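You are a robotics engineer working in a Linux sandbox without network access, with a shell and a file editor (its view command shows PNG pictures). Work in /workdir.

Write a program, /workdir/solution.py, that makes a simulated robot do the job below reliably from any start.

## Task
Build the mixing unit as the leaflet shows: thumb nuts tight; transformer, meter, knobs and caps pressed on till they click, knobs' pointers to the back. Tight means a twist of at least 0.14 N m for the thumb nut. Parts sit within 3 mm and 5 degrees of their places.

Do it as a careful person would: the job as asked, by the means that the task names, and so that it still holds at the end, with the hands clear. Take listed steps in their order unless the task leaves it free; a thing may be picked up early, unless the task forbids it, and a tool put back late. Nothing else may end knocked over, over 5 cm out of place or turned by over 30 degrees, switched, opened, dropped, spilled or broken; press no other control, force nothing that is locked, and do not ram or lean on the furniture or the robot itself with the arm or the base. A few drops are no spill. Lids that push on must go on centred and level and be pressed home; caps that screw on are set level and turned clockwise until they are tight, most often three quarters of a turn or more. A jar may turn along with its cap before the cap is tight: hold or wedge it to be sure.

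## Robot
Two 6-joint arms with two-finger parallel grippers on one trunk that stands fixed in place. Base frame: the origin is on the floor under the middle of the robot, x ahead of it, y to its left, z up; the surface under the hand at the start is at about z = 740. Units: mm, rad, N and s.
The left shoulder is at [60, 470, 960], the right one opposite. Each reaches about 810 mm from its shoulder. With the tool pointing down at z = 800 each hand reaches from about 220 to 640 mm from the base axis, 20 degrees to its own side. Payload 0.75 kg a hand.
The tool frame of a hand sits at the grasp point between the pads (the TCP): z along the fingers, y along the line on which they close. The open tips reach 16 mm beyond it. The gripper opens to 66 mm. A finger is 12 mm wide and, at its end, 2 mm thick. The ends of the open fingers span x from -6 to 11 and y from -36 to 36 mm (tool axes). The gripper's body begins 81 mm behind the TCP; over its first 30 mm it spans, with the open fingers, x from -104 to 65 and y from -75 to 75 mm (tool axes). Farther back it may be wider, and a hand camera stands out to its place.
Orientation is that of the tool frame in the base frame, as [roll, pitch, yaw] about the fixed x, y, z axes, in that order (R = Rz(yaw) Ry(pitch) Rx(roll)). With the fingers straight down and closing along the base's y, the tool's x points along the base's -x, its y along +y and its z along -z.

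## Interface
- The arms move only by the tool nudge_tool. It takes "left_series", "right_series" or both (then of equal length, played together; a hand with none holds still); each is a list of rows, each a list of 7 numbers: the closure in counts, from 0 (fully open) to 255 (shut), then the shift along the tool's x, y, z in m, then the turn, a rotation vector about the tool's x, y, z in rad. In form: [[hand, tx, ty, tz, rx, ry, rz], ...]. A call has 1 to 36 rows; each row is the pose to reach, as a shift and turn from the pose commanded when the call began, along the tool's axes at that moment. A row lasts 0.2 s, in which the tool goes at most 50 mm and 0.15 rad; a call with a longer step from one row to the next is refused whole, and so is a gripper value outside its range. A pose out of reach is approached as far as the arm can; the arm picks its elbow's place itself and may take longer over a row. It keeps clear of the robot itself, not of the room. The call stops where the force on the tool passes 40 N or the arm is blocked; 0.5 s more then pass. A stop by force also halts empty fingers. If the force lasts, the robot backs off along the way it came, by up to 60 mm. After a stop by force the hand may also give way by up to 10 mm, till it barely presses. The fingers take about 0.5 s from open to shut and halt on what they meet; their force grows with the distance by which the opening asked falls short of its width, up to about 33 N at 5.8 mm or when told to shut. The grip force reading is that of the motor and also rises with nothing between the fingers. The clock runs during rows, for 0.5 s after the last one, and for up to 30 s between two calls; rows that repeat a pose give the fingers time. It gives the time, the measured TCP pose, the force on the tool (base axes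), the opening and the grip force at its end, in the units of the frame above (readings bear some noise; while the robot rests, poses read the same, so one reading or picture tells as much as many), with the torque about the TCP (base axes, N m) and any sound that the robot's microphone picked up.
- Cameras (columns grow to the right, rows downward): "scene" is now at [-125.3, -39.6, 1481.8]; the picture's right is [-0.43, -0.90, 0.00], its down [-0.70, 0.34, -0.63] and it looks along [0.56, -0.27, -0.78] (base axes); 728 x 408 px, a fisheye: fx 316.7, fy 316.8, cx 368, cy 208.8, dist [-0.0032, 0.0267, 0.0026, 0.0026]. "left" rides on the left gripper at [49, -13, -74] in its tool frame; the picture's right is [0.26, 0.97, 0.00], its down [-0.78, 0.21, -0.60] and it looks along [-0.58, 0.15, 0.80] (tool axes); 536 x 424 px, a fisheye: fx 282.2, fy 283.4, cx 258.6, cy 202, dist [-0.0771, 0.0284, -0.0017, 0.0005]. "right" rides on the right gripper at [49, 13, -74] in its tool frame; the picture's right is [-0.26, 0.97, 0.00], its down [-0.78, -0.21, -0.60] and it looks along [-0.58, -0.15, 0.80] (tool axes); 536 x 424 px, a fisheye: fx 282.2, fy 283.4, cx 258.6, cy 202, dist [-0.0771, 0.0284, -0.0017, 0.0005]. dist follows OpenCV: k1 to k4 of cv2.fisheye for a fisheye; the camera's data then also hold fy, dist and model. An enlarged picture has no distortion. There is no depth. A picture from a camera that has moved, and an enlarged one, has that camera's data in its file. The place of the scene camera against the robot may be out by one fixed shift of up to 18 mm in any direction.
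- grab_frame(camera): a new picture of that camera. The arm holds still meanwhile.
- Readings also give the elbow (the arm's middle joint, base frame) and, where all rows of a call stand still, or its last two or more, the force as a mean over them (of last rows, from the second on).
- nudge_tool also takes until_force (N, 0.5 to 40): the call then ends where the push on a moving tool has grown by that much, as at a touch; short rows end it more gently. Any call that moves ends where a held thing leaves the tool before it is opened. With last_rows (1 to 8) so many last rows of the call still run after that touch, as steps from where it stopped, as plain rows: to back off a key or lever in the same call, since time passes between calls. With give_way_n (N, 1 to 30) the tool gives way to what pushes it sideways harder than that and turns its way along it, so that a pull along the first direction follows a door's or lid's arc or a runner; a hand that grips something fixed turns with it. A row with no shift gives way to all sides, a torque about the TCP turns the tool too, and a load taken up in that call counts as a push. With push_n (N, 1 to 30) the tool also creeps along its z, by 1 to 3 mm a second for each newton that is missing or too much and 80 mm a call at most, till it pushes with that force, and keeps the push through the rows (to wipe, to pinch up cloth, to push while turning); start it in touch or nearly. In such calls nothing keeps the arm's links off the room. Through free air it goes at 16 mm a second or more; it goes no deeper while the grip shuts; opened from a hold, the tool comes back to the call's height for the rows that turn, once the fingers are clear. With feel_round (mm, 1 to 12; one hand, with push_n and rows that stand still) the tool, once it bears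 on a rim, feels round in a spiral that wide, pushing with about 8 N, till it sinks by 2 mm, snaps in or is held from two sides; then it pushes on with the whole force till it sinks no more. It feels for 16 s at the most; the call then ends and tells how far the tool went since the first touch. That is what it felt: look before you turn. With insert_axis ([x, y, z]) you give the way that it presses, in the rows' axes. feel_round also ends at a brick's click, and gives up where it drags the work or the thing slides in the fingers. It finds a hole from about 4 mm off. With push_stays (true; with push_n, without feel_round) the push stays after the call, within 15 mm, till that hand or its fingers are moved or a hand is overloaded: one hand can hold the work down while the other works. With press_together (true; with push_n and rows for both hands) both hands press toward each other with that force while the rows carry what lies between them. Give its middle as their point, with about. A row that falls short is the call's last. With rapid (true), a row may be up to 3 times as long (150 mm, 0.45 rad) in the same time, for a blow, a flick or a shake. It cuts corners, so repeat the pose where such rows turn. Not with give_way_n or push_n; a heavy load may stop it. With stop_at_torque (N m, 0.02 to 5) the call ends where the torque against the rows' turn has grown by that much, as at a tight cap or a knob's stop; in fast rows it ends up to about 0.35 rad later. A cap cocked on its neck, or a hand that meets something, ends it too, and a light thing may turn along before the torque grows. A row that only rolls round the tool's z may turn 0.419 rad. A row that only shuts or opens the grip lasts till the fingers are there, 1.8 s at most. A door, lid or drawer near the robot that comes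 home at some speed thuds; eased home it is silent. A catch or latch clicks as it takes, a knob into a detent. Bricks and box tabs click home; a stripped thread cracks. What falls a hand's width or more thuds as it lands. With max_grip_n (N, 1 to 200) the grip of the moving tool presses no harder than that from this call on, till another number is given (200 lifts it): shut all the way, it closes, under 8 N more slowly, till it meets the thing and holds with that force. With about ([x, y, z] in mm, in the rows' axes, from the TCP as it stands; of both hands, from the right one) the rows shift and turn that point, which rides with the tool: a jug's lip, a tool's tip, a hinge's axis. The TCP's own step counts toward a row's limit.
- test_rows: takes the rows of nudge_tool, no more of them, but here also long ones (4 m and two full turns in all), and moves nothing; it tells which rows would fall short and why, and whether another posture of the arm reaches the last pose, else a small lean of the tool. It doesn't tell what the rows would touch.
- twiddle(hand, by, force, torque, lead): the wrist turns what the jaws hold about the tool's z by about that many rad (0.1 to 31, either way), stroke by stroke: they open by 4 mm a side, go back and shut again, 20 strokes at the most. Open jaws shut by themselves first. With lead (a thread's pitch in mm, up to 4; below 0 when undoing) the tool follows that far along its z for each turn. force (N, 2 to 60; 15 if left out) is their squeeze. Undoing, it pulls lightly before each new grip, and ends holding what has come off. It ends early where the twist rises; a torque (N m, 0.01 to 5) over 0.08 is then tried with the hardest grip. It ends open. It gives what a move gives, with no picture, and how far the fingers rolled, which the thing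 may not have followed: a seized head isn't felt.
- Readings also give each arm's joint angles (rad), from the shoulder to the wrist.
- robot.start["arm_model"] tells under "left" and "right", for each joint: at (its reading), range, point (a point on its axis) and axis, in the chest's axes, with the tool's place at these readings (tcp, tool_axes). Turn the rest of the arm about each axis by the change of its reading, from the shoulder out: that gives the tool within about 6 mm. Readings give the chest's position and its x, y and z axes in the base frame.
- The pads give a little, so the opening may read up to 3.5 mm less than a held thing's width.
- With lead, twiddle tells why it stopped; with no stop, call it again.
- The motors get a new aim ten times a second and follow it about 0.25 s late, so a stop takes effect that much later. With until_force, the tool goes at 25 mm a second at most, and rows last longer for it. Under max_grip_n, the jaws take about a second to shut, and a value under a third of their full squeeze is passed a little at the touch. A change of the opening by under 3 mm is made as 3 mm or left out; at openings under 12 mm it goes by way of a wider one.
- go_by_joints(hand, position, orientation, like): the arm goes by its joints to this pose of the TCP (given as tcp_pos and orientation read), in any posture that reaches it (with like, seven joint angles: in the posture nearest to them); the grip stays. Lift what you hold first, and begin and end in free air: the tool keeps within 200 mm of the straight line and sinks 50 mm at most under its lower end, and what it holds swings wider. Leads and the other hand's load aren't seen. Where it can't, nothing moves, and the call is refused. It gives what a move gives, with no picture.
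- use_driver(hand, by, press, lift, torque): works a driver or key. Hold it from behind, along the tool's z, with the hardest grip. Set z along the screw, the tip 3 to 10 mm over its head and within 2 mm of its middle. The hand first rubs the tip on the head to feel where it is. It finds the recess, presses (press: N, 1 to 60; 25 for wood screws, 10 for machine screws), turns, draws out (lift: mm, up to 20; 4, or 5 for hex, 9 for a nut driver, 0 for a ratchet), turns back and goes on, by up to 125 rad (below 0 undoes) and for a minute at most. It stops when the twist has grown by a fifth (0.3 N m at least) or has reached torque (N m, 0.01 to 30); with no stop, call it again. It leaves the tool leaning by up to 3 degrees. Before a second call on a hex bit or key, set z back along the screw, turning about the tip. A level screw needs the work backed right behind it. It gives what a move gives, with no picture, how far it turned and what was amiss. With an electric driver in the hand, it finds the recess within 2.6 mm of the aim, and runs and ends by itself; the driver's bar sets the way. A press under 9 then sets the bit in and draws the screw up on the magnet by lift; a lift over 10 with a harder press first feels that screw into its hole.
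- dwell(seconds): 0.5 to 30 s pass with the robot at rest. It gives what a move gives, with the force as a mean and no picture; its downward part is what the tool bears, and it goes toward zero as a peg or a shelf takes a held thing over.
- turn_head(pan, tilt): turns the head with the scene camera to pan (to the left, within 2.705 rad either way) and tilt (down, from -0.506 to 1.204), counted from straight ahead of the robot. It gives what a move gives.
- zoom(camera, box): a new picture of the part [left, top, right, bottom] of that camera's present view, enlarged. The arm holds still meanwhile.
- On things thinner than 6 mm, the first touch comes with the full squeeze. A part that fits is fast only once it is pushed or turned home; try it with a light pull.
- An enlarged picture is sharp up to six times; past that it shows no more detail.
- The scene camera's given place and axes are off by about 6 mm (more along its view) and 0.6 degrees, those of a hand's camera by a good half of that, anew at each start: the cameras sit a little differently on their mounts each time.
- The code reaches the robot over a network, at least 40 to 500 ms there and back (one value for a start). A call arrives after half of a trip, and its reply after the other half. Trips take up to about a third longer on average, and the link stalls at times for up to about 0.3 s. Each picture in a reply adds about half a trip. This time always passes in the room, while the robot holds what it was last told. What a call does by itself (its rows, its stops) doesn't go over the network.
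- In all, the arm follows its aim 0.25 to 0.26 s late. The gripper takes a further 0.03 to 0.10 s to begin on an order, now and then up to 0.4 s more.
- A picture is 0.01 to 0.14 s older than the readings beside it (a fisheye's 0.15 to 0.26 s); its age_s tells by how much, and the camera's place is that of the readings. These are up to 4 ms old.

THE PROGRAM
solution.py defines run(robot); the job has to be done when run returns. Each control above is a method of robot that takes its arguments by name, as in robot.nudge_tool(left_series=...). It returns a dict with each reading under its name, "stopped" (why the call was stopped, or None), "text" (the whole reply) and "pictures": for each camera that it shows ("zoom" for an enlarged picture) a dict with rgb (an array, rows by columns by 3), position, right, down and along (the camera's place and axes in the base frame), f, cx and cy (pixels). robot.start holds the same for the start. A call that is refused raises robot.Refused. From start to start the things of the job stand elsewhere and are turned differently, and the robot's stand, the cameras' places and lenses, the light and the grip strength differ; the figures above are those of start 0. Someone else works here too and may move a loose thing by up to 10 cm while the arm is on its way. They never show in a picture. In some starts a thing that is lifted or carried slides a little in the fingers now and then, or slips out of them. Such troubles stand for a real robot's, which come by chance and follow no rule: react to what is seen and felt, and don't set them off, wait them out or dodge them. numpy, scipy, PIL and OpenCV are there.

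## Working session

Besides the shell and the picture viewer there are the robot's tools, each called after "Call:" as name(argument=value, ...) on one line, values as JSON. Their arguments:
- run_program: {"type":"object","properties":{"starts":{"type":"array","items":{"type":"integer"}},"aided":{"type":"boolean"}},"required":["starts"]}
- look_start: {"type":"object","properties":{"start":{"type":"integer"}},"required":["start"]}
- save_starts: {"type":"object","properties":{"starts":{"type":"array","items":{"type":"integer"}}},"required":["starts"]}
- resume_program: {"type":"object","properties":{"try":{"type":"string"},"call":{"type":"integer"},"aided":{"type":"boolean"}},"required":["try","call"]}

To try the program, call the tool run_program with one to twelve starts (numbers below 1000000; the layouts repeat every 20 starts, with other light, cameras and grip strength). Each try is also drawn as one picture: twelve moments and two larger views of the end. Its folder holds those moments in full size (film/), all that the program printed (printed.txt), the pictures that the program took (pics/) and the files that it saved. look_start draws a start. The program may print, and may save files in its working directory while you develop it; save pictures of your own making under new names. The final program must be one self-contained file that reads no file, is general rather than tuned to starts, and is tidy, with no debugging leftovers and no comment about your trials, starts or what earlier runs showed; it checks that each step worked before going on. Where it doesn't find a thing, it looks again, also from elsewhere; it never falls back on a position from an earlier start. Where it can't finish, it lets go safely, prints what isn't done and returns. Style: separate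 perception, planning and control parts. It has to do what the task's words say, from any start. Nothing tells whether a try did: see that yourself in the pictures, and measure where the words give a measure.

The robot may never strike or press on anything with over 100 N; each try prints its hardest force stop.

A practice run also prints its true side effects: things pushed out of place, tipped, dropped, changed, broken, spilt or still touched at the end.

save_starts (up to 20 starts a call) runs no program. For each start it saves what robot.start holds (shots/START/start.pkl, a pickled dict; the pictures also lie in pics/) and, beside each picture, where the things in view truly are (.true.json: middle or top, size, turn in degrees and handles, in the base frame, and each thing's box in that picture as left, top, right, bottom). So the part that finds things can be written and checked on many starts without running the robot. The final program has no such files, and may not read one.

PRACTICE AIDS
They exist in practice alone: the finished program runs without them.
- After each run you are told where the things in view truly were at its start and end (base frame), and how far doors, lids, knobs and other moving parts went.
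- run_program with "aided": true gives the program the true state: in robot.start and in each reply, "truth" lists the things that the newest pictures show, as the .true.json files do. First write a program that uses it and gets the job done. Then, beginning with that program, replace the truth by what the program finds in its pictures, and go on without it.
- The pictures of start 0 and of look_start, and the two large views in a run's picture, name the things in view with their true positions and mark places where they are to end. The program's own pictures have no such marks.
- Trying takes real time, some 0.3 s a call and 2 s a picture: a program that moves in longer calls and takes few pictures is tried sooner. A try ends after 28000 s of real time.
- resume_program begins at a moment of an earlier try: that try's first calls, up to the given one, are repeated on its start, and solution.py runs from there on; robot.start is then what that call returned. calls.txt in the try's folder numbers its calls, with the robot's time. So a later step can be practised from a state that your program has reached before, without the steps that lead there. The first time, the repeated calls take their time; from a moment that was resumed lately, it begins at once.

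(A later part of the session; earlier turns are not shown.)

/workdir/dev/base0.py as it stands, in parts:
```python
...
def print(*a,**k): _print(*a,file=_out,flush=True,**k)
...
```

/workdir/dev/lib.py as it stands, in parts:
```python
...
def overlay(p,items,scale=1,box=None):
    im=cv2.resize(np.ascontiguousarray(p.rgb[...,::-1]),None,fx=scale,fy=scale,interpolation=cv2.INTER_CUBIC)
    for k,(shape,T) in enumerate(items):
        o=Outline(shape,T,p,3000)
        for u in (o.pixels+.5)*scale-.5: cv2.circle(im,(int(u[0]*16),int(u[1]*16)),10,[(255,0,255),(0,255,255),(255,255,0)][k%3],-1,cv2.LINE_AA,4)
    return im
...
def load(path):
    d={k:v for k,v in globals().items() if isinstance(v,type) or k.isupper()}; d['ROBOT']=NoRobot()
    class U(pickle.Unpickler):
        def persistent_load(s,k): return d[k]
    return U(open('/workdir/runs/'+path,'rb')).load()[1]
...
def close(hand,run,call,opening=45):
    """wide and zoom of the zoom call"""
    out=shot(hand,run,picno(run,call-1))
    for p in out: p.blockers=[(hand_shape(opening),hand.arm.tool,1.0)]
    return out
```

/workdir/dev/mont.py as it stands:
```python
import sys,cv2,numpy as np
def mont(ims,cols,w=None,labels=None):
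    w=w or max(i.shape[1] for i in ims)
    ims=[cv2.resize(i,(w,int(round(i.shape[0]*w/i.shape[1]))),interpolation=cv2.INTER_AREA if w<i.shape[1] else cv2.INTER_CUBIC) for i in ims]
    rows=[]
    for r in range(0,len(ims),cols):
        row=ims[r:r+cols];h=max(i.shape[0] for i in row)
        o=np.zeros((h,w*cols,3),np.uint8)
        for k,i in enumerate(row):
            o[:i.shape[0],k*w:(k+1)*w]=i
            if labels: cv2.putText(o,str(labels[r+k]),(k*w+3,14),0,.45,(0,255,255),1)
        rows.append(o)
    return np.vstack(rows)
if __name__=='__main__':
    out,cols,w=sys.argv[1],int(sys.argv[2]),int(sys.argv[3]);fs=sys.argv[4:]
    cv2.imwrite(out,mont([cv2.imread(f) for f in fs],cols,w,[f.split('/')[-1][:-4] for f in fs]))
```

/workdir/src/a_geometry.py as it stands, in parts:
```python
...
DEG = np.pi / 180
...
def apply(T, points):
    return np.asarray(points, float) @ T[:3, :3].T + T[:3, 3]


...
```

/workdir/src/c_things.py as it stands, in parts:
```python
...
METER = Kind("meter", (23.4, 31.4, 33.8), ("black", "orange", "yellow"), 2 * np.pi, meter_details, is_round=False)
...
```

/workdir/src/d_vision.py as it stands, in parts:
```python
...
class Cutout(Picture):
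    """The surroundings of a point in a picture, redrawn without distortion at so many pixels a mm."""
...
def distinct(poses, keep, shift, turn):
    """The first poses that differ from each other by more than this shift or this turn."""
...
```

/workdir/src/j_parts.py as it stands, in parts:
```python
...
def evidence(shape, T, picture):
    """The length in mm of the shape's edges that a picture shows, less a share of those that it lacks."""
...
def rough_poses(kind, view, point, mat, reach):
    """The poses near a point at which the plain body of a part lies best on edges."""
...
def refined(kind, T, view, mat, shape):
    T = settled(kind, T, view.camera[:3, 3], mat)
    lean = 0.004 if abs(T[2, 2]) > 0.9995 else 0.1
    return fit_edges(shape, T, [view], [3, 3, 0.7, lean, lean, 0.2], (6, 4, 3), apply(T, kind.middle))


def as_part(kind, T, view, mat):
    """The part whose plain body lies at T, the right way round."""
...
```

```bash
cd /workdir; cat src/k_planning.py; cat dev/tail.py; cat dev/e18.py; grep -n "TABLE_AREA\|^class\|^def \|^[A-Z_, ]* = " src/c_things.py src/d_vision.py src/i_survey.py src/g_cameras.py | cut -c1-170
```

```text
# =====================================================================================
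# Planning: what an arm can reach without touching anything, and the way there
# =====================================================================================

WRIST_REACH = 596.0
JOINT_MARGIN = np.array([0.1, 0.04, 0.1, 0.1, 0.1, 0.15])


def finger_skin():
    """Rows of x, z and outward distance that cover a finger."""
    rows = []
    for z in (TIP, 14, 10, 5, 0, -7, -15, -25, -35, -46, -58, -70):
        front = np.interp(z, (-81, -46, -30, TIP), (22, 28, 18.3, 9.1))
        back = np.interp(z, (-50, TIP), (-25, -1))
        thick = np.interp(z, (-30, TIP), (18.4, 1.6))
        rows += [(x, z, outward) for x in np.linspace(back, front, 3 if z > -10 else 5) for outward in (0, thick)]
    return np.array(rows)


FINGER_SKIN = finger_skin()
RAIL = grid([-26, 0, 26], np.linspace(-76, 76, 11), [-73, -103])
BRACKET = grid(np.linspace(-121, -40, 6), [-26, 0, 26], [-93, -116, -140])
CAMERA = grid([45, 65], [-27, 0, 27], [-68, -97])
HAND_SKIN = np.vstack([RAIL, BRACKET, CAMERA])


def finger_points(opening):
    return np.hstack([finger_point(side, opening, *FINGER_SKIN.T) for side in (1, -1)]).T


def distance_to(obstacles, points, near=60.0):
    """The least distance from the points to the obstacles, up to near."""
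    least = near
    for shape, T in obstacles:
        local = (points - T[:3, 3]) @ T[:3, :3]
        close = local[((local > shape.bounds[0] - least) & (local < shape.bounds[1] + least)).all(1)]
        if len(close):
            least = min(least, shape.distance(close).min())
    return least


def arm_room(arm, T, obstacles, near=30.0):
    """The room left round the body of the hand and the forearm when the tool is at T."""
    elbow, wrist = arm.linkage.frames(arm.linkage.inverse(T))[0][2:4]
    links = np.vstack([np.linspace(elbow, wrist, 13), np.linspace(wrist, apply(T, (0, 0, -125)), 4)])
    return min(distance_to(obstacles, apply(T, HAND_SKIN), near), distance_to(obstacles, links, near + 38) - 38)


def arm_blockers(arm):
    """Rough shapes for what an arm hides from the head."""
    joints, _, T = arm.linkage.frames(arm.joints)
    chain = [joints[0] - EZ * 150, joints[0], joints[2], joints[3], apply(T, (0, 0, -90))]
    blockers = [(hand_shape(arm.opening), arm.tool, 10.0)]
    for a, b in zip(chain, chain[1:]):
        link = Shape(1e3)
        link.cylinder(0, 0, -40, norm(b - a) + 40, 105)
        blockers.append((link, pose(turn_onto(EZ, b - a), a), 0.0))
    return blockers


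def finger_room(T, opening, obstacles, near=30.0):
    return distance_to(obstacles, apply(T, finger_points(opening)), near)


def joint_room(arm, T):
    """How far, in rad, a pose is from the ends of the joints' ranges; negative where it is out of reach."""
    T = shifted(T, arm.linkage.shoulder - arm.shoulder)
    spare = WRIST_REACH - norm(arm.linkage.wrist_offset(T))
    if spare < 0:
        return spare
    q = arm.linkage.inverse(T)
    return min((q - JOINT_RANGE[:, 0] - JOINT_MARGIN).min(), (JOINT_RANGE[:, 1] - q - JOINT_MARGIN).min(),
               q[4] - 0.3, 1.7 - abs(q[3]))


def is_free(arm, T, opening, obstacles, room):
    return (joint_room(arm, T) > 0 and arm_room(arm, T, obstacles, room) >= room
            and finger_room(T, opening, obstacles, room) >= room)


def free_turn(arm, T, centre, sense, obstacles):
    """How far the hand can turn about the upright through a point; sense is 1 for clockwise and -1 for the other way."""
    def is_blocked(P):
        return abs(arm.linkage.inverse(P)[5]) > 2.8 or arm_room(arm, P, obstacles, 12) < 12

    angles = sense * np.arange(0, 5.8, 0.1)
    return next((a for a, b in zip(angles, angles[1:]) if is_blocked(turned(T, rz(-b), centre))), angles[-1])


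def bearing(arm, point):
    return heading(point - arm.linkage.shoulder)


def view_pose(mount, point, distance, R, through=(14, 0, 16)):
    """The tool's pose at which its camera sees a point from this far, in line with a point of the tool."""
    eye = mount[:3, 3]
    return pose(R, point - R @ (eye + unit(through - eye) * distance))


def drawn_in(arm, towards, radius, height):
    return pose(tool_axes(towards), (arm.linkage.shoulder + rz(towards) @ (radius, 0, 0)) * (1, 1, 0) + EZ * height)


def way_room(arm, start, goal, obstacles, load):
    """The least room for the arm, and for the fingers with their load, along the joints' straight way."""
    a, b = arm.linkage.inverse(start), arm.linkage.inverse(goal)
    shift, turn = gap(start, goal)
    carried = np.vstack([finger_points(arm.opening), *load])
    return np.min([(arm_room(arm, T, obstacles, 40), distance_to(obstacles, apply(T, carried), 30))
                   for T in map(arm.linkage.forward, np.linspace(a, b, int(max(shift / 20, turn / 0.15)) + 3))], 0)


def roomier(arm, T, obstacles):
    """The pose itself where the arm has room to swing; else one close by that leaves it more."""
    if arm_room(arm, T, obstacles) >= 28:
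        return T
    poses = [shifted(T, rz(towards) @ (36, 0, 15)) for towards in np.arange(8) * np.pi / 4]
    return max((P for P in poses if joint_room(arm, P) > 0), key=lambda P: arm_room(arm, P, obstacles, 60), default=T)


def route(arm, goal, obstacles, load=()):
    """Poses that lead from where the arm is to the goal, as clear of the obstacles as its ends are."""
    start = arm.tool
    needed = np.minimum(*(way_room(arm, T, T, obstacles, load) for T in (start, goal))) * (0.85, 0.7)
    raised = [shifted(T, EZ * max(890 - T[2, 3], 0)) for T in (start, goal)]
    raised = [T if joint_room(arm, T) > 0 else end for T, end in zip(raised, (start, goal))]
    near = [drawn_in(arm, bearing(arm, T[:3, 3]), 270, 960) for T in (start, goal)]
    middle = drawn_in(arm, arm.linkage.sense * 50 * DEG, 400, 950)
    choices = [[], raised[1:], raised[:1], raised, [middle], [raised[0], middle, raised[1]], near[:1], near[1:], near,
               [raised[0], *near, raised[1]]]
    best = (-np.inf, None)
    for stops in choices:
        poses = [start, *stops, goal]
        room = np.min([way_room(arm, a, b, obstacles, load) for a, b in zip(poses, poses[1:])], 0)
        if (room > np.minimum(needed, 4) - 1e-6).all():
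            best = max(best, ((room - needed).min(), poses[1:]), key=lambda item: item[0])
        if best[0] >= 0:
            break
    return best[1]


def calibration_views(arm, mount, targets, obstacles, count):
    """Pairs of a target and a pose that sees it, in postures as unlike each other as can be."""
    random = np.random.default_rng(0)
    views = []
    for tries in range(6000):
        if tries > 500 and len(views) > 60:
            break
        target = targets[random.integers(len(targets))]
        point = target.T[:3, 3] + EZ * 15
        ahead = bearing(arm, point)
        R = tool_axes(ahead + random.uniform(-2.6, 2.6), random.uniform(0, 40 * DEG), random.uniform(-np.pi, np.pi))
        T = view_pose(mount, point, random.uniform(200, 330), R)
        steep = unit(apply(T, mount[:3, 3]) - point)[2] > 0.62
        if steep and is_free(arm, T, FULL_OPENING, obstacles, 45):
            views.append((target, T))
    joints = np.array([arm.linkage.inverse(T) for _, T in views]) * (2, 2, 1.5, 1, 1, 0.4)
    chosen = [int(np.linalg.norm(joints - joints.mean(0), axis=1).argmin())]
    while len(chosen) < min(count, len(views)):
        chosen.append(int(np.linalg.norm(joints[:, None] - joints[chosen], axis=2).min(1).argmax()))
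    return [views[i] for i in chosen]


# ---- dev harness ----
import pickle, time, sys, os, io, traceback
np.set_printoptions(precision=2, suppress=True, linewidth=170)
_out = open('out.txt', 'w')
T0 = time.time()
def log(*a):
    import builtins
    builtins.print(f'[{RB.n if RB else 0} {time.time()-T0:.0f}s]', *a, file=_out, flush=True)
RB = None
class Rob:
    def __init__(s, r):
        s.r = r; s.start = r.start; s.Refused = r.Refused; s.n = 0; s.truth = {}; s.note(r.start); s.shots = []
    def note(s, reply):
        s.lasttruth = reply.get('truth') or getattr(s, 'lasttruth', [])
    def __getattr__(s, k):
        f = getattr(s.r, k)
        def call(**kw):
            s.n += 1
            r = f(**kw); s.note(r)
            ex = [l for l in r['text'].split('\n') if not l.startswith(('left', 'right', 'chest', 'head', 't:', 'stops so', 'every row'))]
            if ex and k not in ('grab_frame', 'zoom'): log('   >>', k, ' | '.join(ex)[:400])
            return r
        return call
def wrapped(robot):
    global RB
    RB = Rob(robot); return RB
def truth(name): return [t for t in RB.lasttruth if t['name'] == name]
def dump(name, obj): pickle.dump(obj, open(name, 'wb'))
def plain(p): return dict(rgb=p.rgb, f=p.f[0], fy=p.f[1], cx=p.centre[0], cy=p.centre[1], dist=p.dist, model='fisheye' if p.dist is not None else None, camera=p.camera.copy())
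def overlay(p, items, name):
    im = np.ascontiguousarray(p.rgb[..., ::-1]).copy()
    for k, (shape, T) in enumerate(items):
        for u in Outline(shape, T, p, 3000).pixels: cv2.circle(im, (int(u[0]*16), int(u[1]*16)), 9, [(255,0,255),(0,255,255),(255,255,0)][k%3], -1, cv2.LINE_AA, 4)
    cv2.imwrite(name, im)
def _known():
    g = globals(); d = {k: v for k, v in g.items() if isinstance(v, type) and v.__module__ == Shape.__module__ or (k.isupper() and type(v).__name__ in ('Shape', 'Kind'))}
    d['ROBOT'] = RB; return d
def checkpoint(name, obj):
    ids = {id(v): k for k, v in _known().items()}
    class P(pickle.Pickler):
        def persistent_id(s, o): return ids.get(id(o))
    with open(name + '.ck', 'wb') as f: P(f).dump((RB.n, obj))
    log('CHECKPOINT', name, 'call', RB.n)
def restore(path):
    d = _known()
    class U(pickle.Unpickler):
        def persistent_load(s, k): return d[k]
    RB.n, obj = U(open(path, 'rb')).load(); return obj
SC = np.array([1, 1, 1, 1e3, 1e3, 1e3])
def snap(p, items, tag):
    os.makedirs('ov', exist_ok=True); overlay(p, items, f'ov/{RB.n:04d}_{tag}.jpg')
def resumed(robot, name):
    import glob
    return restore(sorted(glob.glob(f'/workdir/runs/*_start{os.getcwd().split("start")[-1]}/{name}.ck'))[-1])
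def wide_hold(hand):
    wide = hand.camera.wide(); p = wide.in_frame(hand.arm.tool); hold = hand.hold
    fit = locate(PANEL, hold, [p], [3, 1, 3, 0.05, 0.05, 0.05], 16, pivot=PAD)
    if fit.score < 0.75:
        fit = max([fit] + [fit_edges(PANEL, turned(hold, rot(v), PAD), [p], [3, 1, 3, .1, .2, .1], (12, 7, 4, 3), PAD, most=250) for v in grid([-.2, -.1, 0, .1, .2], np.arange(-.4, .5, .1), [-.1, 0, .1])], key=lambda f: f.score)
    a = hand.arm
    log('   HOLD', round(fit.score, 2), difference(fit.T @ inv(hold) @ pose(p=PAD), pose(p=PAD)) * SC, 'open', a.opening, 'G', a.reading('grasp_force'), a.reading('contact_force'), a.reading('torque'), 'pad in panel', apply(inv(fit.T), PAD), 'tilt', rotvec(a.tool @ fit.T)[:2] * 1e3)
    snap(p, [(PANEL, fit.T)], 'hold'); hand.hold = fit.T
def trial(j, name, G, opening, below):
    b = j.bench; hand = b.right; arm = hand.arm; panel = b.panel
    log('TRIAL', name)
    hand.travel(shifted(panel.T @ G, EZ * 45)); arm.open_to(opening)
    seen = hand.sight(panel); T = seen @ G
    hand.glide(shifted(T, EZ * 14)); hand.glide(shifted(T, EZ * 3)); arm.settle(shifted(T, EZ * 2), within=0.8, tries=3)
    arm.dip(arm.tool[2, 3] - T[2, 3] + below)
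    log('at', difference(arm.tool @ pose(p=PAD), T @ pose(p=PAD)) * SC, arm.reading('torque'))
    arm.shut(); hand.hold = inv(arm.tool) @ seen; wide_hold(hand)
    T = arm.tool
    arm.load = (hand.hold[:3, 3], -3 * EZ)
    hand.glide(shifted(T, EZ * 25)); wide_hold(hand)
    if arm.opening > 6 and apply(arm.tool @ hand.hold, panel.corners)[:, 2].min() > 752:
        hand.glide(shifted(T, EZ * 50)); wide_hold(hand)
        arm.send([shifted(arm.aim, EZ * z) for z in (10, 0, 10, 0)]); wide_hold(hand)
        RB.dwell(seconds=15); wide_hold(hand)
        hand.glide(shifted(T, EZ * 20))
    hand.glide(shifted(T, EZ * 3)); arm.dip(arm.tool[2, 3] - T[2, 3] + 1); arm.load = NO_LOAD
    arm.open_to(opening); hand.glide(shifted(T, EZ * 45)); hand.sight(panel)
def run(robot):
    robot = wrapped(robot); j = resumed(robot, 's4')
    def leg(z, lean, x=-32, roll=TAPER):
        G = Grip(np.array([x, -117, z]), 0.0, lean * DEG, 8.0).G
        return turned(G, rx(roll), apply(G, PAD))
    try:
        trial(j, 'leg 8', leg(8, 0), 21, 0)
        trial(j, 'leg on plate', leg(3.5, 0), 17, 2)
        trial(j, 'leg on plate lean 10', leg(3.5, 10, -31), 17, 2)
        trial(j, 'leg on plate lean -10', leg(3.5, -10, -33), 17, 2)
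        G = Grip(np.array([0, -119.8, 2.4]), 0.0, 0, 8.0).G
        trial(j, 'edge', turned(G, rx(12 * DEG), apply(G, PAD)), 26, 3)
    except Exception:
        log(traceback.format_exc())
src/c_things.py:6:TABLE_TOP = 740.0
src/c_things.py:7:MAT_TOP = 748.0
src/c_things.py:8:MAT_SIZE = (339.0, 878.5)
src/c_things.py:9:TABLE_AREA = ((-215.0, -482.0), (160.0, 530.0))
src/c_things.py:10:CHANNELS = {"red": 80.0, "yellow": 44.0, "green": 8.0, "blue": -28.0}
src/c_things.py:11:GAIN_X = 22.0
src/c_things.py:12:MASTER_AT = (-40.0, -74.0)
src/c_things.py:13:METER_AT = (28.0, -74.0)
src/c_things.py:14:TRANSFORMER_AT = (58.0, 26.0)
src/c_things.py:15:FADER_X = -38.0
src/c_things.py:16:TANG_X = dict(zip(CHANNELS, (-46.1, -30.1, -52.1, -36.1)))
src/c_things.py:17:STUDS = [(77.0, 117.0), (-77.0, -117.0), (77.0, -117.0), (-77.0, 117.0)]
src/c_things.py:18:PEGS = [(66.0, 97.0), (66.0, -97.0), (-66.0, 97.0)]
src/c_things.py:19:POTS = [(GAIN_X, y) for y in CHANNELS.values()] + [MASTER_AT]
src/c_things.py:20:BOARD_LEVEL, PEG_TOP, PANEL_LEVEL, STUD_TOP = 11.3, 17.0, 43.0, 55.0
src/c_things.py:21:CASE_RIM, BOARD_THICKNESS, PANEL_THICKNESS = 42.3, 1.6, 2.5
src/c_things.py:22:SHAFT_TOP, TANG_TOP = 46.5, 47.5
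src/c_things.py:25:def mat_shape():
src/c_things.py:31:def case_shape(step=2.5):
src/c_things.py:56:def board_shape(step=2.5):
src/c_things.py:88:def panel_shape():
src/c_things.py:108:def room_shape():
src/c_things.py:119:def stand_shape():
src/c_things.py:125:MAT, CASE, BOARD, PANEL = mat_shape(), case_shape(), board_shape(), panel_shape()
src/c_things.py:126:ROOM, STAND = room_shape(), stand_shape()
src/c_things.py:129:class Kind:
src/c_things.py:160:def nut_details(s, diameter, top):
src/c_things.py:168:def transformer_details(s, diameter, top):
src/c_things.py:176:def knob_details(s, diameter, top):
src/c_things.py:189:def cap_details(s, length, top):
src/c_things.py:200:def meter_details(s, depth, top):
src/c_things.py:208:NUT = Kind("thumb nut", (21.55, 21.55, 13), ("orange", "yellow"), 0, nut_details, low=4)
src/c_things.py:209:TRANSFORMER = Kind("transformer", (21.85, 21.85, 24), ("orange", "yellow"), 0, transformer_details)
src/c_things.py:210:METER = Kind("meter", (23.4, 31.4, 33.8), ("black", "orange", "yellow"), 2 * np.pi, meter_details, is_round=False)
src/c_things.py:211:MASTER = Kind("master knob", (27.8, 27.8, 17), ("black",), 2 * np.pi, knob_details)
src/c_things.py:212:KNOB = Kind("gain knob", (19.85, 19.85, 17), tuple(CHANNELS), 2 * np.pi, knob_details)
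src/c_things.py:213:CAP = Kind("fader cap", (21.6, 15, 15), tuple(CHANNELS), np.pi, cap_details, is_round=False)
src/c_things.py:214:KINDS = (NUT, TRANSFORMER, METER, MASTER, KNOB, CAP)
src/c_things.py:217:ON_BOARD, ON_PANEL = BOARD_LEVEL + BOARD_THICKNESS, PANEL_LEVEL + PANEL_THICKNESS
src/c_things.py:220:class Seat:
src/c_things.py:244:BOARD_SEATS = [Seat(METER, None, METER_AT, ON_BOARD, BOARD_LEVEL + 9.1),
src/c_things.py:246:NUT_SEATS = [Seat(NUT, None, at, ON_PANEL, STUD_TOP) for at in STUDS]
src/c_things.py:247:KNOB_SEATS = [Seat(KNOB if colour else MASTER, colour, at, ON_PANEL + 2, BOARD_LEVEL + SHAFT_TOP)
src/c_things.py:249:CAP_SEATS = [Seat(CAP, colour, (TANG_X[colour], y), ON_PANEL + 3, BOARD_LEVEL + TANG_TOP)
src/c_things.py:252:TIP = 17.5
src/c_things.py:253:PAD = np.array([3.0, 0.0, TIP])
src/c_things.py:254:FULL_OPENING, TAPER = 66.0, 0.099
src/c_things.py:257:def finger_point(side, opening, x, z, outward=0.0):
src/c_things.py:262:def finger_blocks(side, opening):
src/c_things.py:270:def fingers_shape(opening):
src/c_things.py:285:def hand_shape(opening):
src/d_vision.py:6:FISHEYE_FIELD = 1.0
src/d_vision.py:7:DIRECTIONS = 12
src/d_vision.py:8:CHANCE = 0.4
src/d_vision.py:11:class Picture:
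src/d_vision.py:49:        P = (np.asarray(points, float) - self.camera[:3, 3]) @ self.camera[:3, :3]
src/d_vision.py:106:class Cutout(Picture):
src/d_vision.py:124:class Outline:
src/d_vision.py:171:        P = apply(T, self.points)
src/d_vision.py:173:        G = np.stack([((self.picture.project(P + 0.01 * e) - here) * self.normals).sum(1) * 100
src/d_vision.py:185:class Fit:
src/d_vision.py:193:def fit_edges(shape, T, pictures, sigma, reaches=(12, 7, 4, 3), pivot=None, prior=None, most=700):
src/d_vision.py:202:    H = stiffness
src/d_vision.py:211:            H = stiffness.copy()
src/d_vision.py:215:                J = o.jacobian(T, pivot)
src/d_vision.py:220:            T = shifted(turned(T, rot(step[3:]), pivot), step[:3])
src/d_vision.py:226:def slide_to_edges(shape, T, picture, reach, keep=3, most=150):
src/d_vision.py:241:def locate(shape, T, pictures, sigma, reach=10, rolls=(0.0,), pivot=None):
src/d_vision.py:250:def distinct(poses, keep, shift, turn):
src/d_vision.py:259:def rectangles_in(picture, level, size, around, span, keep=4, cell=3.0):
src/i_survey.py:5:FLAT = [5, 5, 0.05, 1e-4, 1e-4, 0.03]
src/i_survey.py:6:LOOSE = [8, 8, 10, 0.01, 0.01, 0.03]
src/i_survey.py:9:class Fixture:
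src/i_survey.py:18:def nearest_first(pictures, point):
src/i_survey.py:24:def find_mat(wide, pictures, sigma):
src/i_survey.py:30:def find_fixture(fixture, wide, tiles, mat, sigma):
src/i_survey.py:46:def refind_fixture(fixture, wide, tiles, mat):
src/i_survey.py:58:def levelling(resting, eye):
src/i_survey.py:68:def laid_flat(T, level=MAT_TOP):
src/g_cameras.py:6:def given_pose(data):
src/g_cameras.py:11:class Camera:
src/g_cameras.py:43:class HandCamera(Camera):
src/g_cameras.py:80:        T = max((fit_edges(shape, start, pictures[:1], sigma, (9, 6, 4, 3), eye, np.eye(4))
```

```bash
cd /workdir; sed -n 183,258p src/d_vision.py; cat src/i_survey.py; sed -n 84,250p src/c_things.py; cat dev/lib.py
```

```text
class Fit:
    """A fitted pose, the share of its outline that lies on edges, and its standard errors."""

    def __init__(self, T, score, count, covariance):
        self.T, self.score, self.count, self.covariance = T, score, count, covariance
        self.sigma = np.sqrt(np.diag(covariance))


def fit_edges(shape, T, pictures, sigma, reaches=(12, 7, 4, 3), pivot=None, prior=None, most=700):
    """Moves the shape till its edges lie on those of the pictures.

    sigma holds the standard errors of the prior pose: three shifts, then three turns about the pivot.
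    """
    prior = T if prior is None else prior
    pivot = prior[:3, 3] if pivot is None else pivot
    anchor = apply(inv(prior), pivot)
    stiffness = np.diag(1 / np.asarray(sigma, float) ** 2)
    H = stiffness
    for reach in reaches:
        outlines = [o for o in (Outline(shape, T, p, most) for p in pictures) if len(o.index)]
        if not outlines:
            return Fit(T, 0.0, 0, np.linalg.inv(stiffness))
        for o in outlines:
            o.find_edges(reach)
        for scale in np.maximum(np.array([1.3, 1.0, 0.8, 0.6]) * reach, 1.6):
            pivot = apply(T, anchor)
            H = stiffness.copy()
            b = -stiffness @ np.r_[pivot - apply(prior, anchor), rotvec(T @ inv(prior))]
            for o in outlines:
                errors, merit = o.misfit(T, scale)
                J = o.jacobian(T, pivot)
                w = merit * o.weights / (0.6 * scale) ** 2
                H += J.T @ (J * w[:, None])
                b += J.T @ (w * errors)
            step = np.linalg.solve(H, b)
            T = shifted(turned(T, rot(step[3:]), pivot), step[:3])
    merit = np.concatenate([o.misfit(T, 3.0)[1] for o in outlines])
    weights = np.concatenate([o.weights for o in outlines])
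    return Fit(T, float(merit @ weights / weights.sum()), len(merit), np.linalg.inv(H))


def slide_to_edges(shape, T, picture, reach, keep=3, most=150):
    """Poses near T, turned about the camera, at which the outline lies best on edges."""
    outline = Outline(shape, T, picture, most)
    if len(outline.index) < 10:
        return [T]
    stride = max(1.5, reach / 22)
    steps = np.arange(-reach, reach + 0.1, stride)
    shifts = np.stack(np.meshgrid(steps, steps), -1).reshape(-1, 2)
    scores = cv2.GaussianBlur(outline.shift_scores(shifts).reshape(len(steps), -1), (0, 0), 0.8)
    peaks = np.flatnonzero(scores == cv2.dilate(scores, np.ones((5, 5))))
    middle = outline.pixels.mean(0)
    return [turned(T, turn_onto(picture.rays(middle), picture.rays(middle + shifts[i])), picture.camera[:3, 3])
            for i in peaks[np.argsort(-scores.ravel()[peaks])][:keep]]


def locate(shape, T, pictures, sigma, reach=10, rolls=(0.0,), pivot=None):
    """The best fit of a shape that lies within about reach pixels of T in the first picture."""
    first = pictures[0]
    view = unit(T[:3, 3] - first.camera[:3, 3])
    fits = [fit_edges(shape, start, [first], sigma, (7, 4, 3), pivot, T, most=300) for roll in rolls
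            for start in slide_to_edges(shape, turned(T, rot(view * roll), T[:3, 3]), first, reach, keep=2)]
    return fit_edges(shape, max(fits, key=lambda f: f.score).T, pictures, sigma, (6, 4, 3), pivot, T)


def distinct(poses, keep, shift, turn):
    """The first poses that differ from each other by more than this shift or this turn."""
    kept = []
    for T in poses:
        if len(kept) < keep and all((np.array(gap(T, other)) > (shift, turn)).any() for other in kept):
            kept.append(T)
    return kept


# =====================================================================================
# Perception: the survey of the table from the head
# =====================================================================================

FLAT = [5, 5, 0.05, 1e-4, 1e-4, 0.03]
LOOSE = [8, 8, 10, 0.01, 0.01, 0.03]


class Fixture:
    """The case, the board or the panel. Its outline is a rectangle of this size at the height of its rim."""

    def __init__(self, name, shape, size, rim, weight):
        self.name, self.shape, self.size, self.rim, self.weight = name, shape, size, rim, weight
        self.corners = grid([-size[0] / 2, size[0] / 2], [-size[1] / 2, size[1] / 2], [0])
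        self.T = None


def nearest_first(pictures, point):
    """The pictures that show a point, the one with it nearest to its middle first."""
    return sorted((p for p in pictures if p.inside(p.project(point), -80)),
                  key=lambda p: norm(p.project(point) - p.size / 2))


def find_mat(wide, pictures, sigma):
    starts = [locate(MAT, T, [wide], sigma, 4).T
              for T in rectangles_in(wide, MAT_TOP, MAT_SIZE, (450, -250), 750, keep=6, cell=5.0)]
    return max((fit_edges(MAT, T, pictures, sigma, (12, 8, 5, 3)) for T in starts), key=lambda fit: fit.score)


def find_fixture(fixture, wide, tiles, mat, sigma):
    """The best fit of the case, the board or the panel that lies anywhere on the mat."""
    shape, size, rim = fixture.shape, fixture.size, fixture.rim
    level = mat[2, 3]
    fits = []
    for T in rectangles_in(wide, level + rim, size, mat[:3, 3], 560, keep=5, cell=4.0):
        for half_turn in (0, np.pi):
            start = shifted(T, -rim * EZ) @ pose(rz(half_turn))
            views = nearest_first(tiles, start[:3, 3])
            if views:
                fits.append(locate(shape, start, views, sigma, 12))
            if fits and fits[-1].score > 0.8:
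                return fits[-1]
    return max(fits, key=lambda f: f.score, default=None)


def refind_fixture(fixture, wide, tiles, mat):
    """The fit of the case, the board or the panel where it was, or else wherever it is now."""
    def fit_at(T):
        return locate(fixture.shape, T, nearest_first(tiles, T[:3, 3]) or [wide], FLAT, 16)

    fits = [fit_at(fixture.T)]
    if fits[0].score < 0.75:
        fits += [fit_at(shifted(fixture.T, d)) for d in grid(*[np.arange(-100, 101, 20)] * 2, [0]) if norm(d) < 115]
        fits += filter(None, [find_fixture(fixture, wide, tiles, mat, FLAT)])
    return max(fits, key=lambda fit: fit.score)


def levelling(resting, eye):
    """The change of the world that puts these sizes and poses level on top of the mat."""
    points = np.vstack([apply(T, [(i * size[0] / 2, j * size[1] / 2, 0) for i in (1, -1) for j in (1, -1)])
                        for size, T in resting])
    middle = points.mean(0)
    normal = np.linalg.svd(points - middle)[2][2]
    change = turned(np.eye(4), turn_onto(normal * np.sign(normal[2]), EZ), eye)
    return shifted(change, EZ * (MAT_TOP - apply(change, middle)[2]))


def laid_flat(T, level=MAT_TOP):
    return flat_pose(T[0, 3], T[1, 3], level, heading(T[:, 0]))


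                (a - wall, b - wall), (a - wall, slit))])
    return s


def panel_shape():
    s = Shape(2.5)
    z = PANEL_THICKNESS
    s.box(0, 0, 0, z, 180, 260, edges="t")
    for x, y in STUDS:
        s.circle(x, y, z, 5.9, facing=EZ)
    for x, y in POTS:
        s.circle(x, y, z, 10.2, facing=EZ)
    for y in CHANNELS.values():
        s.rectangle(-40, y, z, 51.8, 4.6, facing=EZ)
        s.rectangle(50.4, y - 0.27, z, 14, 28, facing=EZ)
        s.rectangle(-75.75, y - 0.27, z, 8.3, 28, facing=EZ)
    s.rectangle(*METER_AT, z, 26.5, 34.5, facing=EZ)
    for y in (117, -117):
        s.box(0, y, 28.5, 36.5, 72, 8, edges="")
        for x in (32, -32):
            s.cylinder(x, y, z, 28.5, 8, edges="s")
    return s


def room_shape():
    """The table, the door jamb on its left and the leaning leaflet, in the frame of the mat."""
    s = Shape(1.0)
    s.box(0, 0, -500, TABLE_TOP - MAT_TOP, 2000, 2000, edges="")
    s.box(0, 0, -500, 0, *MAT_SIZE, edges="")
    s.box(462, 618, -500, 1500, 1000, 160, edges="")
    for low in range(0, 280, 40):
        s.box(284 + 0.4 * low, 0, low, low + 40, 200, 440, edges="")
    return s


def stand_shape():
    s = Shape(1.0)
    s.box(-200, 0, 0, 835, 790, 1400, edges="")
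    return s


MAT, CASE, BOARD, PANEL = mat_shape(), case_shape(), board_shape(), panel_shape()
ROOM, STAND = room_shape(), stand_shape()


class Kind:
    """A kind of small part.

    Its plain body, a box or a cylinder from the height low to the top, is what a search looks for. The whole
    shape then tells which way round the part is; a turn by period about its axis leaves it as it was.
    """

    def __init__(self, name, size, colours, period, add_details, is_round=True, low=0.0):
        self.name, self.colours, self.period, self.is_round, self.low = name, colours, period, is_round, low
        self.size = np.array(size, float)
        self.height = size[2]
        self.middle = np.array([0, 0, (low + self.height) / 2])
        self.plain, self.shape = Shape(1.5), Shape(0.8)
        if not period:
            add_details(self.plain, size[0], self.height)
        elif is_round:
            self.plain.cylinder(0, 0, 0, self.height, size[0])
        else:
            self.plain.box(0, 0, 0, self.height, *size[:2])
        add_details(self.shape, size[0], self.height)
        spins = np.arange(0, period, 5 * DEG if is_round else np.pi) if period else [0]
        self.turns = np.array([[turned(np.eye(4), rx(flip) @ rz(spin), self.middle) for spin in spins]
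                               for flip in (0, np.pi)])
        self.skin = self.shape.edge_points(EX * 1e3)[::2]

    def resting_turns(self):
        """How the plain body may lie on a level top, up to a turn about the upright."""
        turns = [np.eye(3), rx(np.pi / 2)] + [ry(np.pi / 2)] * (not self.is_round)
        return turns + [R @ rx(np.pi) for R in turns] * (self.low > 0)


def nut_details(s, diameter, top):
    s.cylinder(0, 0, 3.9, top, diameter)
    s.cylinder(0, 0, 0, 3.9, 14.4)
    for z, facing in ((top, EZ), (0, -EZ)):
        s.circle(0, 0, z, 5.5, facing=facing)
        s.mark(grid([-4, 4], [-4, 0, 4], [z]), z * EZ, facing)


def transformer_details(s, diameter, top):
    s.cylinder(0, 0, 1.5, top - 1, diameter, edges="ts", weight=0.6)
    s.circle(0, 0, 1.5, diameter, facing=EZ, weight=0.4)
    s.cylinder(0, 0, top - 1, top, diameter - 2, edges="t")
    s.cylinder(0, 0, 0, 1.5, diameter - 2.5, edges="")
    s.circle(0, 0, 0, diameter - 2.5, facing=-EZ)


def knob_details(s, diameter, top):
    r = diameter / 2
    s.cylinder(0, 0, 0, top - 1, diameter)
    s.cylinder(0, 0, top - 1, top, diameter - 2, edges="t", weight=0.7)
    s.circle(0, 0, 0, 6.7, facing=-EZ)
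    s.rectangle((r - 1) / 2, 0, top + 0.3, r - 1, 2.2, facing=EZ, weight=2.0)
    pointer, stripe = grid(np.linspace(2, r - 2.5, 4), [0], [top]), grid([r], [0], np.linspace(5, 13, 3))
    for side in (1, -1):
        s.line((r + 0.2, side * 1.1, 2), (r + 0.2, side * 1.1, top - 2), facing=EX)
        s.mark(pointer, pointer + side * 2.5 * EY, EZ)
        s.mark(stripe, stripe @ rz(side * 3 / r), EX)


def cap_details(s, length, top):
    s.box(0, 0, 0, 9.8, length, 15, edges="sb")
    s.rectangle(0, 0, 9.8, length, 15, weight=0.6)
    s.box(0, 0, 9.8, top - 0.3, length - 0.3, 14.5, edges="ts")
    s.rectangle(0, 0, top + 0.2, 2.1, 13, facing=EZ, weight=2.0)
    s.rectangle(0, 0, 0, 7.2, 3.5, facing=-EZ, weight=0.5)
    stripe = grid([0], np.linspace(-5, 5, 4), [top])
    for side in (1, -1):
        s.mark(stripe, stripe + side * 3 * EX, EZ)


def meter_details(s, depth, top):
    s.box(0, 0, 0.3, top - 0.4, depth, 31.4, edges="sb")
    s.rectangle(0, 0, top - 0.4, depth, 31.4, weight=0.5)
    s.rectangle(2, 0, top + 0.1, 16.6, 28.9, facing=EZ, weight=2.0)
    across = np.linspace(-12, 12, 12)
    s.mark(grid([8], across, [top]), grid([-9.2], across, [top]), EZ)


NUT = Kind("thumb nut", (21.55, 21.55, 13), ("orange", "yellow"), 0, nut_details, low=4)
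TRANSFORMER = Kind("transformer", (21.85, 21.85, 24), ("orange", "yellow"), 0, transformer_details)
METER = Kind("meter", (23.4, 31.4, 33.8), ("black", "orange", "yellow"), 2 * np.pi, meter_details, is_round=False)
MASTER = Kind("master knob", (27.8, 27.8, 17), ("black",), 2 * np.pi, knob_details)
KNOB = Kind("gain knob", (19.85, 19.85, 17), tuple(CHANNELS), 2 * np.pi, knob_details)
CAP = Kind("fader cap", (21.6, 15, 15), tuple(CHANNELS), np.pi, cap_details, is_round=False)
KINDS = (NUT, TRANSFORMER, METER, MASTER, KNOB, CAP)


ON_BOARD, ON_PANEL = BOARD_LEVEL + BOARD_THICKNESS, PANEL_LEVEL + PANEL_THICKNESS


class Seat:
    """The place of a part on the unit. The part meets it entry mm higher up."""

    def __init__(self, kind, colour, at, level, top):
        self.kind, self.colour = kind, colour
        self.place = pose(p=(*at, level))
        self.entry = top - level
        self.name = f"{colour} {kind.name}" if colour else kind.name

    def takes(self, part):
        return part.kind is self.kind and self.colour in (None, part.colour)

    def shape_on(self, unit_shape):
        """The unit's shape with only the edges round this seat, of the case or the board that bears it."""
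        bearer = Shape(0.7)
        bearer.add(*((case_shape(0.7), (0, 0, 0)) if self.kind is NUT else (board_shape(0.7), (0, 0, BOARD_LEVEL))))
        away = np.abs(bearer.rows[:, :2] - self.place[:2, 3])
        bearer.rows[(away > self.kind.size[:2] / 2 + 4).any(1), 10] *= 0.2
        s = copy.copy(unit_shape)
        s.step = bearer.step
        s.rows = bearer.rows[(away < 45).all(1) & (bearer.rows[:, 2] > min(self.place[2, 3], ON_PANEL) + 0.3)]
        return s


BOARD_SEATS = [Seat(METER, None, METER_AT, ON_BOARD, BOARD_LEVEL + 9.1),
               Seat(TRANSFORMER, None, TRANSFORMER_AT, ON_BOARD, BOARD_LEVEL + 8.4)]
NUT_SEATS = [Seat(NUT, None, at, ON_PANEL, STUD_TOP) for at in STUDS]
KNOB_SEATS = [Seat(KNOB if colour else MASTER, colour, at, ON_PANEL + 2, BOARD_LEVEL + SHAFT_TOP)
              for colour, at in zip([None, *CHANNELS], POTS[-1:] + POTS)]
CAP_SEATS = [Seat(CAP, colour, (TANG_X[colour], y), ON_PANEL + 3, BOARD_LEVEL + TANG_TOP)
             for colour, y in CHANNELS.items()]
import pickle,sys,os,time,json
import glob
for _f in sorted(glob.glob('/workdir/src/*.py')):
    exec(compile(open(_f).read(),_f,'exec'))
np.set_printoptions(precision=2,suppress=True,linewidth=170)
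from mont import mont
def camof(p):
    R=np.c_[p['right'],p['down'],p['along']];u,_,v=np.linalg.svd(R);return pose(u@v,p['position'])
def overlay(p,items,scale=1,box=None):
    im=cv2.resize(np.ascontiguousarray(p.rgb[...,::-1]),None,fx=scale,fy=scale,interpolation=cv2.INTER_CUBIC)
    for k,(shape,T) in enumerate(items):
        o=Outline(shape,T,p,3000)
        for u in (o.pixels+.5)*scale-.5: cv2.circle(im,(int(u[0]*16),int(u[1]*16)),10,[(255,0,255),(0,255,255),(255,255,0)][k%3],-1,cv2.LINE_AA,4)
    return im
def paramfit(build,par,free,obs,iters=6,reach=(6,4,3,3,3,3)):
    """obs: list of [T,[pictures]] ; joint fit of the shape's numbers and the poses"""
    par=dict(par)
    for it in range(iters):
        S=build(par);Ss=[build({**par,k:par[k]+1e-3}) for k in free];n=len(free)
        H=np.eye(n+6*len(obs))*1e-3;b=np.zeros(len(H));sc=[]
        for i,(T,pics) in enumerate(obs):
            for p in pics:
                o=Outline(S,T,p,3000)
                if not len(o.index): continue
                o.find_edges(reach[it]);e,w=o.misfit(T,max(1.6,reach[it]*.7));eye=apply(inv(T),p.camera[:3,3]);sc.append(w.mean())
                Jp=np.stack([((p.project(apply(T,s.edge_points(eye)[o.index]))-o.pixels)*o.normals).sum(1)*1e3 if len(s.rows)==len(S.rows) else 0*e for s in Ss],1)
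                J=np.c_[Jp,o.jacobian(T,T[:3,3])];ix=np.r_[:n,n+6*i:n+6*i+6]
                H[np.ix_(ix,ix)]+=J.T@(J*w[:,None]);b[ix]+=J.T@(w*e)
        H[:n,:n]+=np.eye(n)*.5
        d=np.linalg.solve(H,b)
        for k,v in zip(free,d): par[k]+=v
        for i,ob in enumerate(obs):
            s=d[n+6*i:n+6*i+6];ob[0]=shifted(turned(ob[0],rot(s[3:]),ob[0][:3,3]),s[:3])
    sg=np.sqrt(np.diag(np.linalg.inv(H)))[:n]*.5
    print(' '.join(f'{k}={par[k]:.2f}({s:.2f})' for k,s in zip(free,sg)));print('scores',np.array(sc))
    return par
def unplain(d): return Picture(d,d['camera'])

SC = np.array([1, 1, 1, 1e3, 1e3, 1e3])
def log(*a): print(*a)
def snap(*a): pass
class NoRobot:
    class Refused(Exception): pass
def load(path):
    d={k:v for k,v in globals().items() if isinstance(v,type) or k.isupper()}; d['ROBOT']=NoRobot()
    class U(pickle.Unpickler):
        def persistent_load(s,k): return d[k]
    return U(open('/workdir/runs/'+path,'rb')).load()[1]
def lean(T): return round(angle_between(T[:3,2],-EZ)/DEG)
def shot(hand, run, n):
    """the wide picture of call n (pics numbering) and the zoom after it, in the frame of the work"""
    from PIL import Image
    out=[]
    for k,name in ((n,hand.name),(n+1,'zoom')):
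        f=f'/workdir/runs/{run}/pics/{k:03d}_{name}'
        if not os.path.exists(f+'.json'): continue
        d=json.load(open(f+'.json')); d['rgb']=np.asarray(Image.open(f+'.png').convert('RGB'))
        if not out:
            hand.arm.read=given_pose(d)@inv(hand.camera.given_mount); hand.camera.correction=hand.arm.tool@hand.camera.mount@inv(given_pose(d)); hand.camera.blockers=[(hand_shape(20),hand.arm.tool,1.0)]
        out.append(hand.camera._picture(d))
    return out
class Replay:
    """hands out the pictures of a run in order"""
    Refused=NoRobot.Refused
    def __init__(s,run,first=1):
        from PIL import Image
        s.start=pickle.load(open('/workdir/shots/1/start.pkl','rb')); s.files=[f for f in sorted(glob.glob(f'/workdir/runs/{run}/pics/*.json'),key=lambda f:int(f.split('/')[-1].split('_')[0])) if int(f.split('/')[-1].split('_')[0])>=first and 'true' not in f]
    def next(s,name):
        from PIL import Image
        f=s.files.pop(0); assert f.endswith(name+'.json'),f
        d=json.load(open(f)); d['rgb']=np.asarray(Image.open(f[:-4]+'png').convert('RGB')); return {'pictures':{name:d}}
    def grab_frame(s,camera): return s.next(camera)
    def zoom(s,camera,box): return s.next('zoom')
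_maps={}
def picno(run,call):
    if run not in _maps:
        calls=[int(l.split()[0]) for l in open(f'/workdir/runs/{run}/calls.txt') if l.split()[-1] in ('grab_frame','zoom')]
        pics=sorted({int(f.split('/')[-1].split('_')[0]) for f in glob.glob(f'/workdir/runs/{run}/pics/*.png')}-{0})
        _maps[run]=dict(zip(calls[::-1],pics[::-1]))
    return _maps[run][call]
def close(hand,run,call,opening=45):
    """wide and zoom of the zoom call"""
    out=shot(hand,run,picno(run,call-1))
    for p in out: p.blockers=[(hand_shape(opening),hand.arm.tool,1.0)]
    return out
```

View /workdir/start0/pics/000_scene.png

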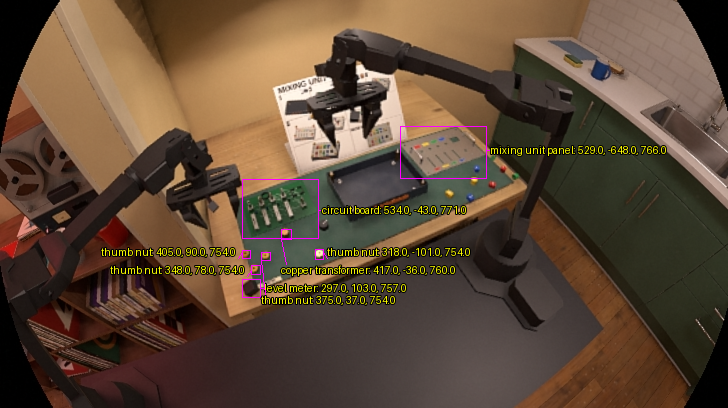

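```bash
cd /workdir; cat dev/q3.py; cat dev/t; cat dev/o; cat dev/ed.py; grep -n "shove\|sight case\|case needs" runs/032_start135/out.txt | cut -c1-150 | head -40
```

```text
exec(open('/workdir/dev/lib.py').read())
S={'032_start121':('s2',[('left',220,50,(352,126,760)),('left',224,50,(350,126,760)),('left',249,50,(330,44,765)),('right',254,44,(329,45,765))]),
   '032_start135':('s2',[('left',417,50,(353,334,752)),('left',439,50,(334,30,760)),('left',461,50,(335,31,760)),('left',484,50,(335,33,760)),('left',488,50,(334,33,760)),('left',511,50,(334,32,760)),('left',515,50,(334,32,760)),('left',538,50,(336,33,765)),('right',544,44,(335,33,765))])}
obs=[]
for run,(ck,L) in S.items():
    j=load(f'{run}/{ck}.ck')
    for name,call,op,pt in L:
        h=getattr(j.bench,name); w,z=close(h,run,call,op)
        p=recognise(z,np.array(pt,float),j.bench.mat,METER)
        fs=[track(METER,shifted(p.T,d),z,[4,4,.8,.02,.02,.2],7) for d in ((0,0,0),(3,2,0),(-3,-2,-1.5),(2,-3,1.5))]
        print(run,call,p.name,round(p.score,2),round(p.merit),p.centre,round(p.tilt/DEG),p.T[:3,2],round(p.end_margin),round(p.spin_margin),'track',[(round(f.score,2),*(f.T-p.T)[:3,3].round(1).tolist()) for f in fs])
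        obs.append([p.T,[z]]); cv2.imwrite(f'/tmp/u{len(obs):02d}.png',overlay(z,[(p.shape,p.T)]))
#!/bin/bash
# t RUN : steps and troubles of each start of a run
for d in /workdir/runs/$1_start*; do echo "== $(basename $d) $(tail -1 $d/out.txt | cut -c1-60) dips $(grep -c ' dip (' $d/out.txt) relays $(grep -c '] relay' $d/out.txt)"; awk '/STEP/{s=$4} /TROUBLE|>> .*(left the tool|thud|crack|leant|force)/{print "  step",s,$0}' $d/out.txt | cut -c1-${W:-170} | head -${N:-14}; grep -v Trouble $d/printed.txt | tail -${P:-4} | cut -c1-200; done
#!/bin/bash
# o [pattern-to-drop] : filtered log of the newest run
cut -c1-${W:-220} $(ls -d /workdir/runs/*/ | tail -1)out.txt | grep -v -E "settle${1:+|$1}" | tail -${N:-80}
def _path(p): return p if '/' in p else '/workdir/src/'+p+('' if p.endswith('.py') else '.py')
def sub(path, old, new, n=1):
    path=_path(path)
    s=open(path).read(); assert s.count(old)>=1, (path, old); open(path,'w').write(s.replace(old,new) if n==0 else s.replace(old,new,n))
def between(path, a, b, new):
    path=_path(path)
    s=open(path).read(); i=s.index(a); j=len(s) if b is None else s.index(b,i+1); open(path,'w').write(s[:i]+new+s[j:])
12:[95 146s] case needs 114
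13:[98 149s]     sight case 0.87 419 [-1.26  1.43  1.51 13.49  2.45  5.66]
14:[103 159s]     sight case 0.45 394 [ 1.17 -9.84  0.56 -4.48  2.81  3.73]
15:[103 159s]     sight case 0.45 347 [ -1.33 -11.43   0.49  -4.18   2.17  24.77]
21:[110 192s] case needs 36
22:[113 203s]     sight case 0.88 393 [-0.57  1.37  0.78  3.21  1.71  1.93]
23:[118 208s]     sight case 0.88 457 [  6.59  -4.09  -0.32   5.2    1.21 -36.49]
24:[118 208s] case needs 21
25:[121 210s]     sight case 0.88 405 [-0.32  0.51  0.83  6.58  1.11  0.92]
26:[126 214s]     sight case 0.9 420 [  5.1   -1.84   1.     7.24   1.39 -18.87]
27:[126 214s] case needs 18
28:[129 216s]     sight case 0.89 406 [-0.19 -0.06  0.83  6.67  0.88 -0.13]
29:[134 221s]     sight case 0.9 418 [  3.73  -1.67   0.69   6.36   0.98 -10.46]
43:[161 249s]     sight case 0.84 227 [ 0.09  0.09  0.74 -0.67  5.71 -4.06]
45:[163 253s]     sight case 0.84 404 [ 0.98 -0.11  1.11 10.07  3.8  -4.67]
57:[175 265s] case needs 18
58:[178 268s]     sight case 0.91 462 [-0.85  0.42  0.36  2.61  2.81  5.59]
59:[183 274s]     sight case 0.91 503 [ 4.19 -1.16  0.49  6.22 -0.05 -5.68]
60:[183 274s] case needs 15
61:[186 276s]     sight case 0.9 479 [ 0.08 -0.16  0.47  3.69  2.9  -1.08]
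62:[191 281s]     sight case 0.92 519 [ 5.    0.15  0.69  9.17 -3.4  -1.82]
63:[191 281s] case needs 15
64:[194 283s]     sight case 0.9 467 [-0.83 -1.08  0.45  3.04  3.45 -0.85]
65:[199 289s]     sight case 0.91 551 [ 4.35 -0.16  0.54  7.32 -1.15 -0.08]
118:[389 616s] case needs 12
119:[392 620s]     sight case 0.9 507 [-0.81  1.17  0.64  5.65  2.26  4.55]
120:[397 626s]     sight case 0.91 542 [ 3.33 -0.56  0.67  7.6  -0.21 -2.98]
121:[397 626s] case needs 12
122:[400 628s]     sight case 0.9 480 [-0.21 -0.31  0.37  4.44  1.77 -1.94]
123:[405 635s]     sight case 0.9 545 [ 3.29 -0.5   0.4   7.13 -2.11 -1.99]
124:[405 635s] case needs 12
125:[408 637s]     sight case 0.89 471 [-0.09 -0.55 -0.11 -0.56  4.21 -2.57]
126:[413 643s]     sight case 0.9 490 [ 2.71 -0.1   0.15  3.37  1.81  0.78]
173:[557 778s]     sight case 0.88 827 [ 0.25 -0.35  0.24 -0.36  4.61 -1.18]
185:[570 798s]     sight case 0.82 1049 [ 0.91 -0.43  0.37  3.23  0.19 -7.2 ]
189:[571 799s] case needs 12
190:[574 801s]     sight case 0.87 560 [-1.24  0.74  0.65  5.19  5.55  9.36]
191:[579 807s]     sight case 0.81 629 [ 3.22 -0.14  1.1   9.16  0.2   0.79]
192:[579 807s] case needs 12
193:[582 810s]     sight case 0.89 535 [-0.12 -0.88  0.72  7.23  4.27 -0.22]
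```

```bash
cd /workdir/dev; cat > q4.py <<'E'
exec(open('/workdir/dev/lib.py').read())
j=load('032_start121/s2.ck'); h=j.bench.right; mat=j.bench.mat
w,z=close(h,'032_start121',254,44); point=np.array((329,45,765.))
view = Cutout(z, point, 92, 3.0)
for T in distinct(rough_poses(METER, view, point, mat, 0.5 * METER.size.max() - 1), 12, 4, 0.45):
    T2 = refined(METER, T, view, mat, METER.plain).T
    p=as_part(METER,T2,view,mat)
    print(np.abs(T[2,:3]).round(1),apply(T2,METER.middle),round(evidence(METER.plain,T2,view)),round(p.merit),round(p.score,2),round(p.tilt/DEG),round(p.spin_margin))
cv2.imwrite('/tmp/r58.png',overlay(z,[]))
E
python3 q4.py
```

```text
[0. 0. 1.] [327.32  44.64 764.46] 47 201 0.91 0 81
[0. 1. 0.] [328.01  44.94 761.51] 78 81 0.84 87 0
[1.  0.  0.1] [340.82  50.07 762.45] 46 55 0.65 85 0
[1.  0.1 0. ] [339.29  49.38 760.84] 38 47 0.58 92 0
[0. 0. 1.] [332.28  43.03 764.92] 21 8 0.45 178 0
[1. 0. 0.] [328.54  43.41 759.12] 43 46 0.53 88 0
[0. 0. 1.] [319.13  46.11 765.65] 13 14 0.44 169 0
[0. 1. 0.] [333.53  43.41 764.37] 11 15 0.44 91 0
[0. 1. 0.] [327.13  44.92 763.72] -10 81 0.84 87 0
```

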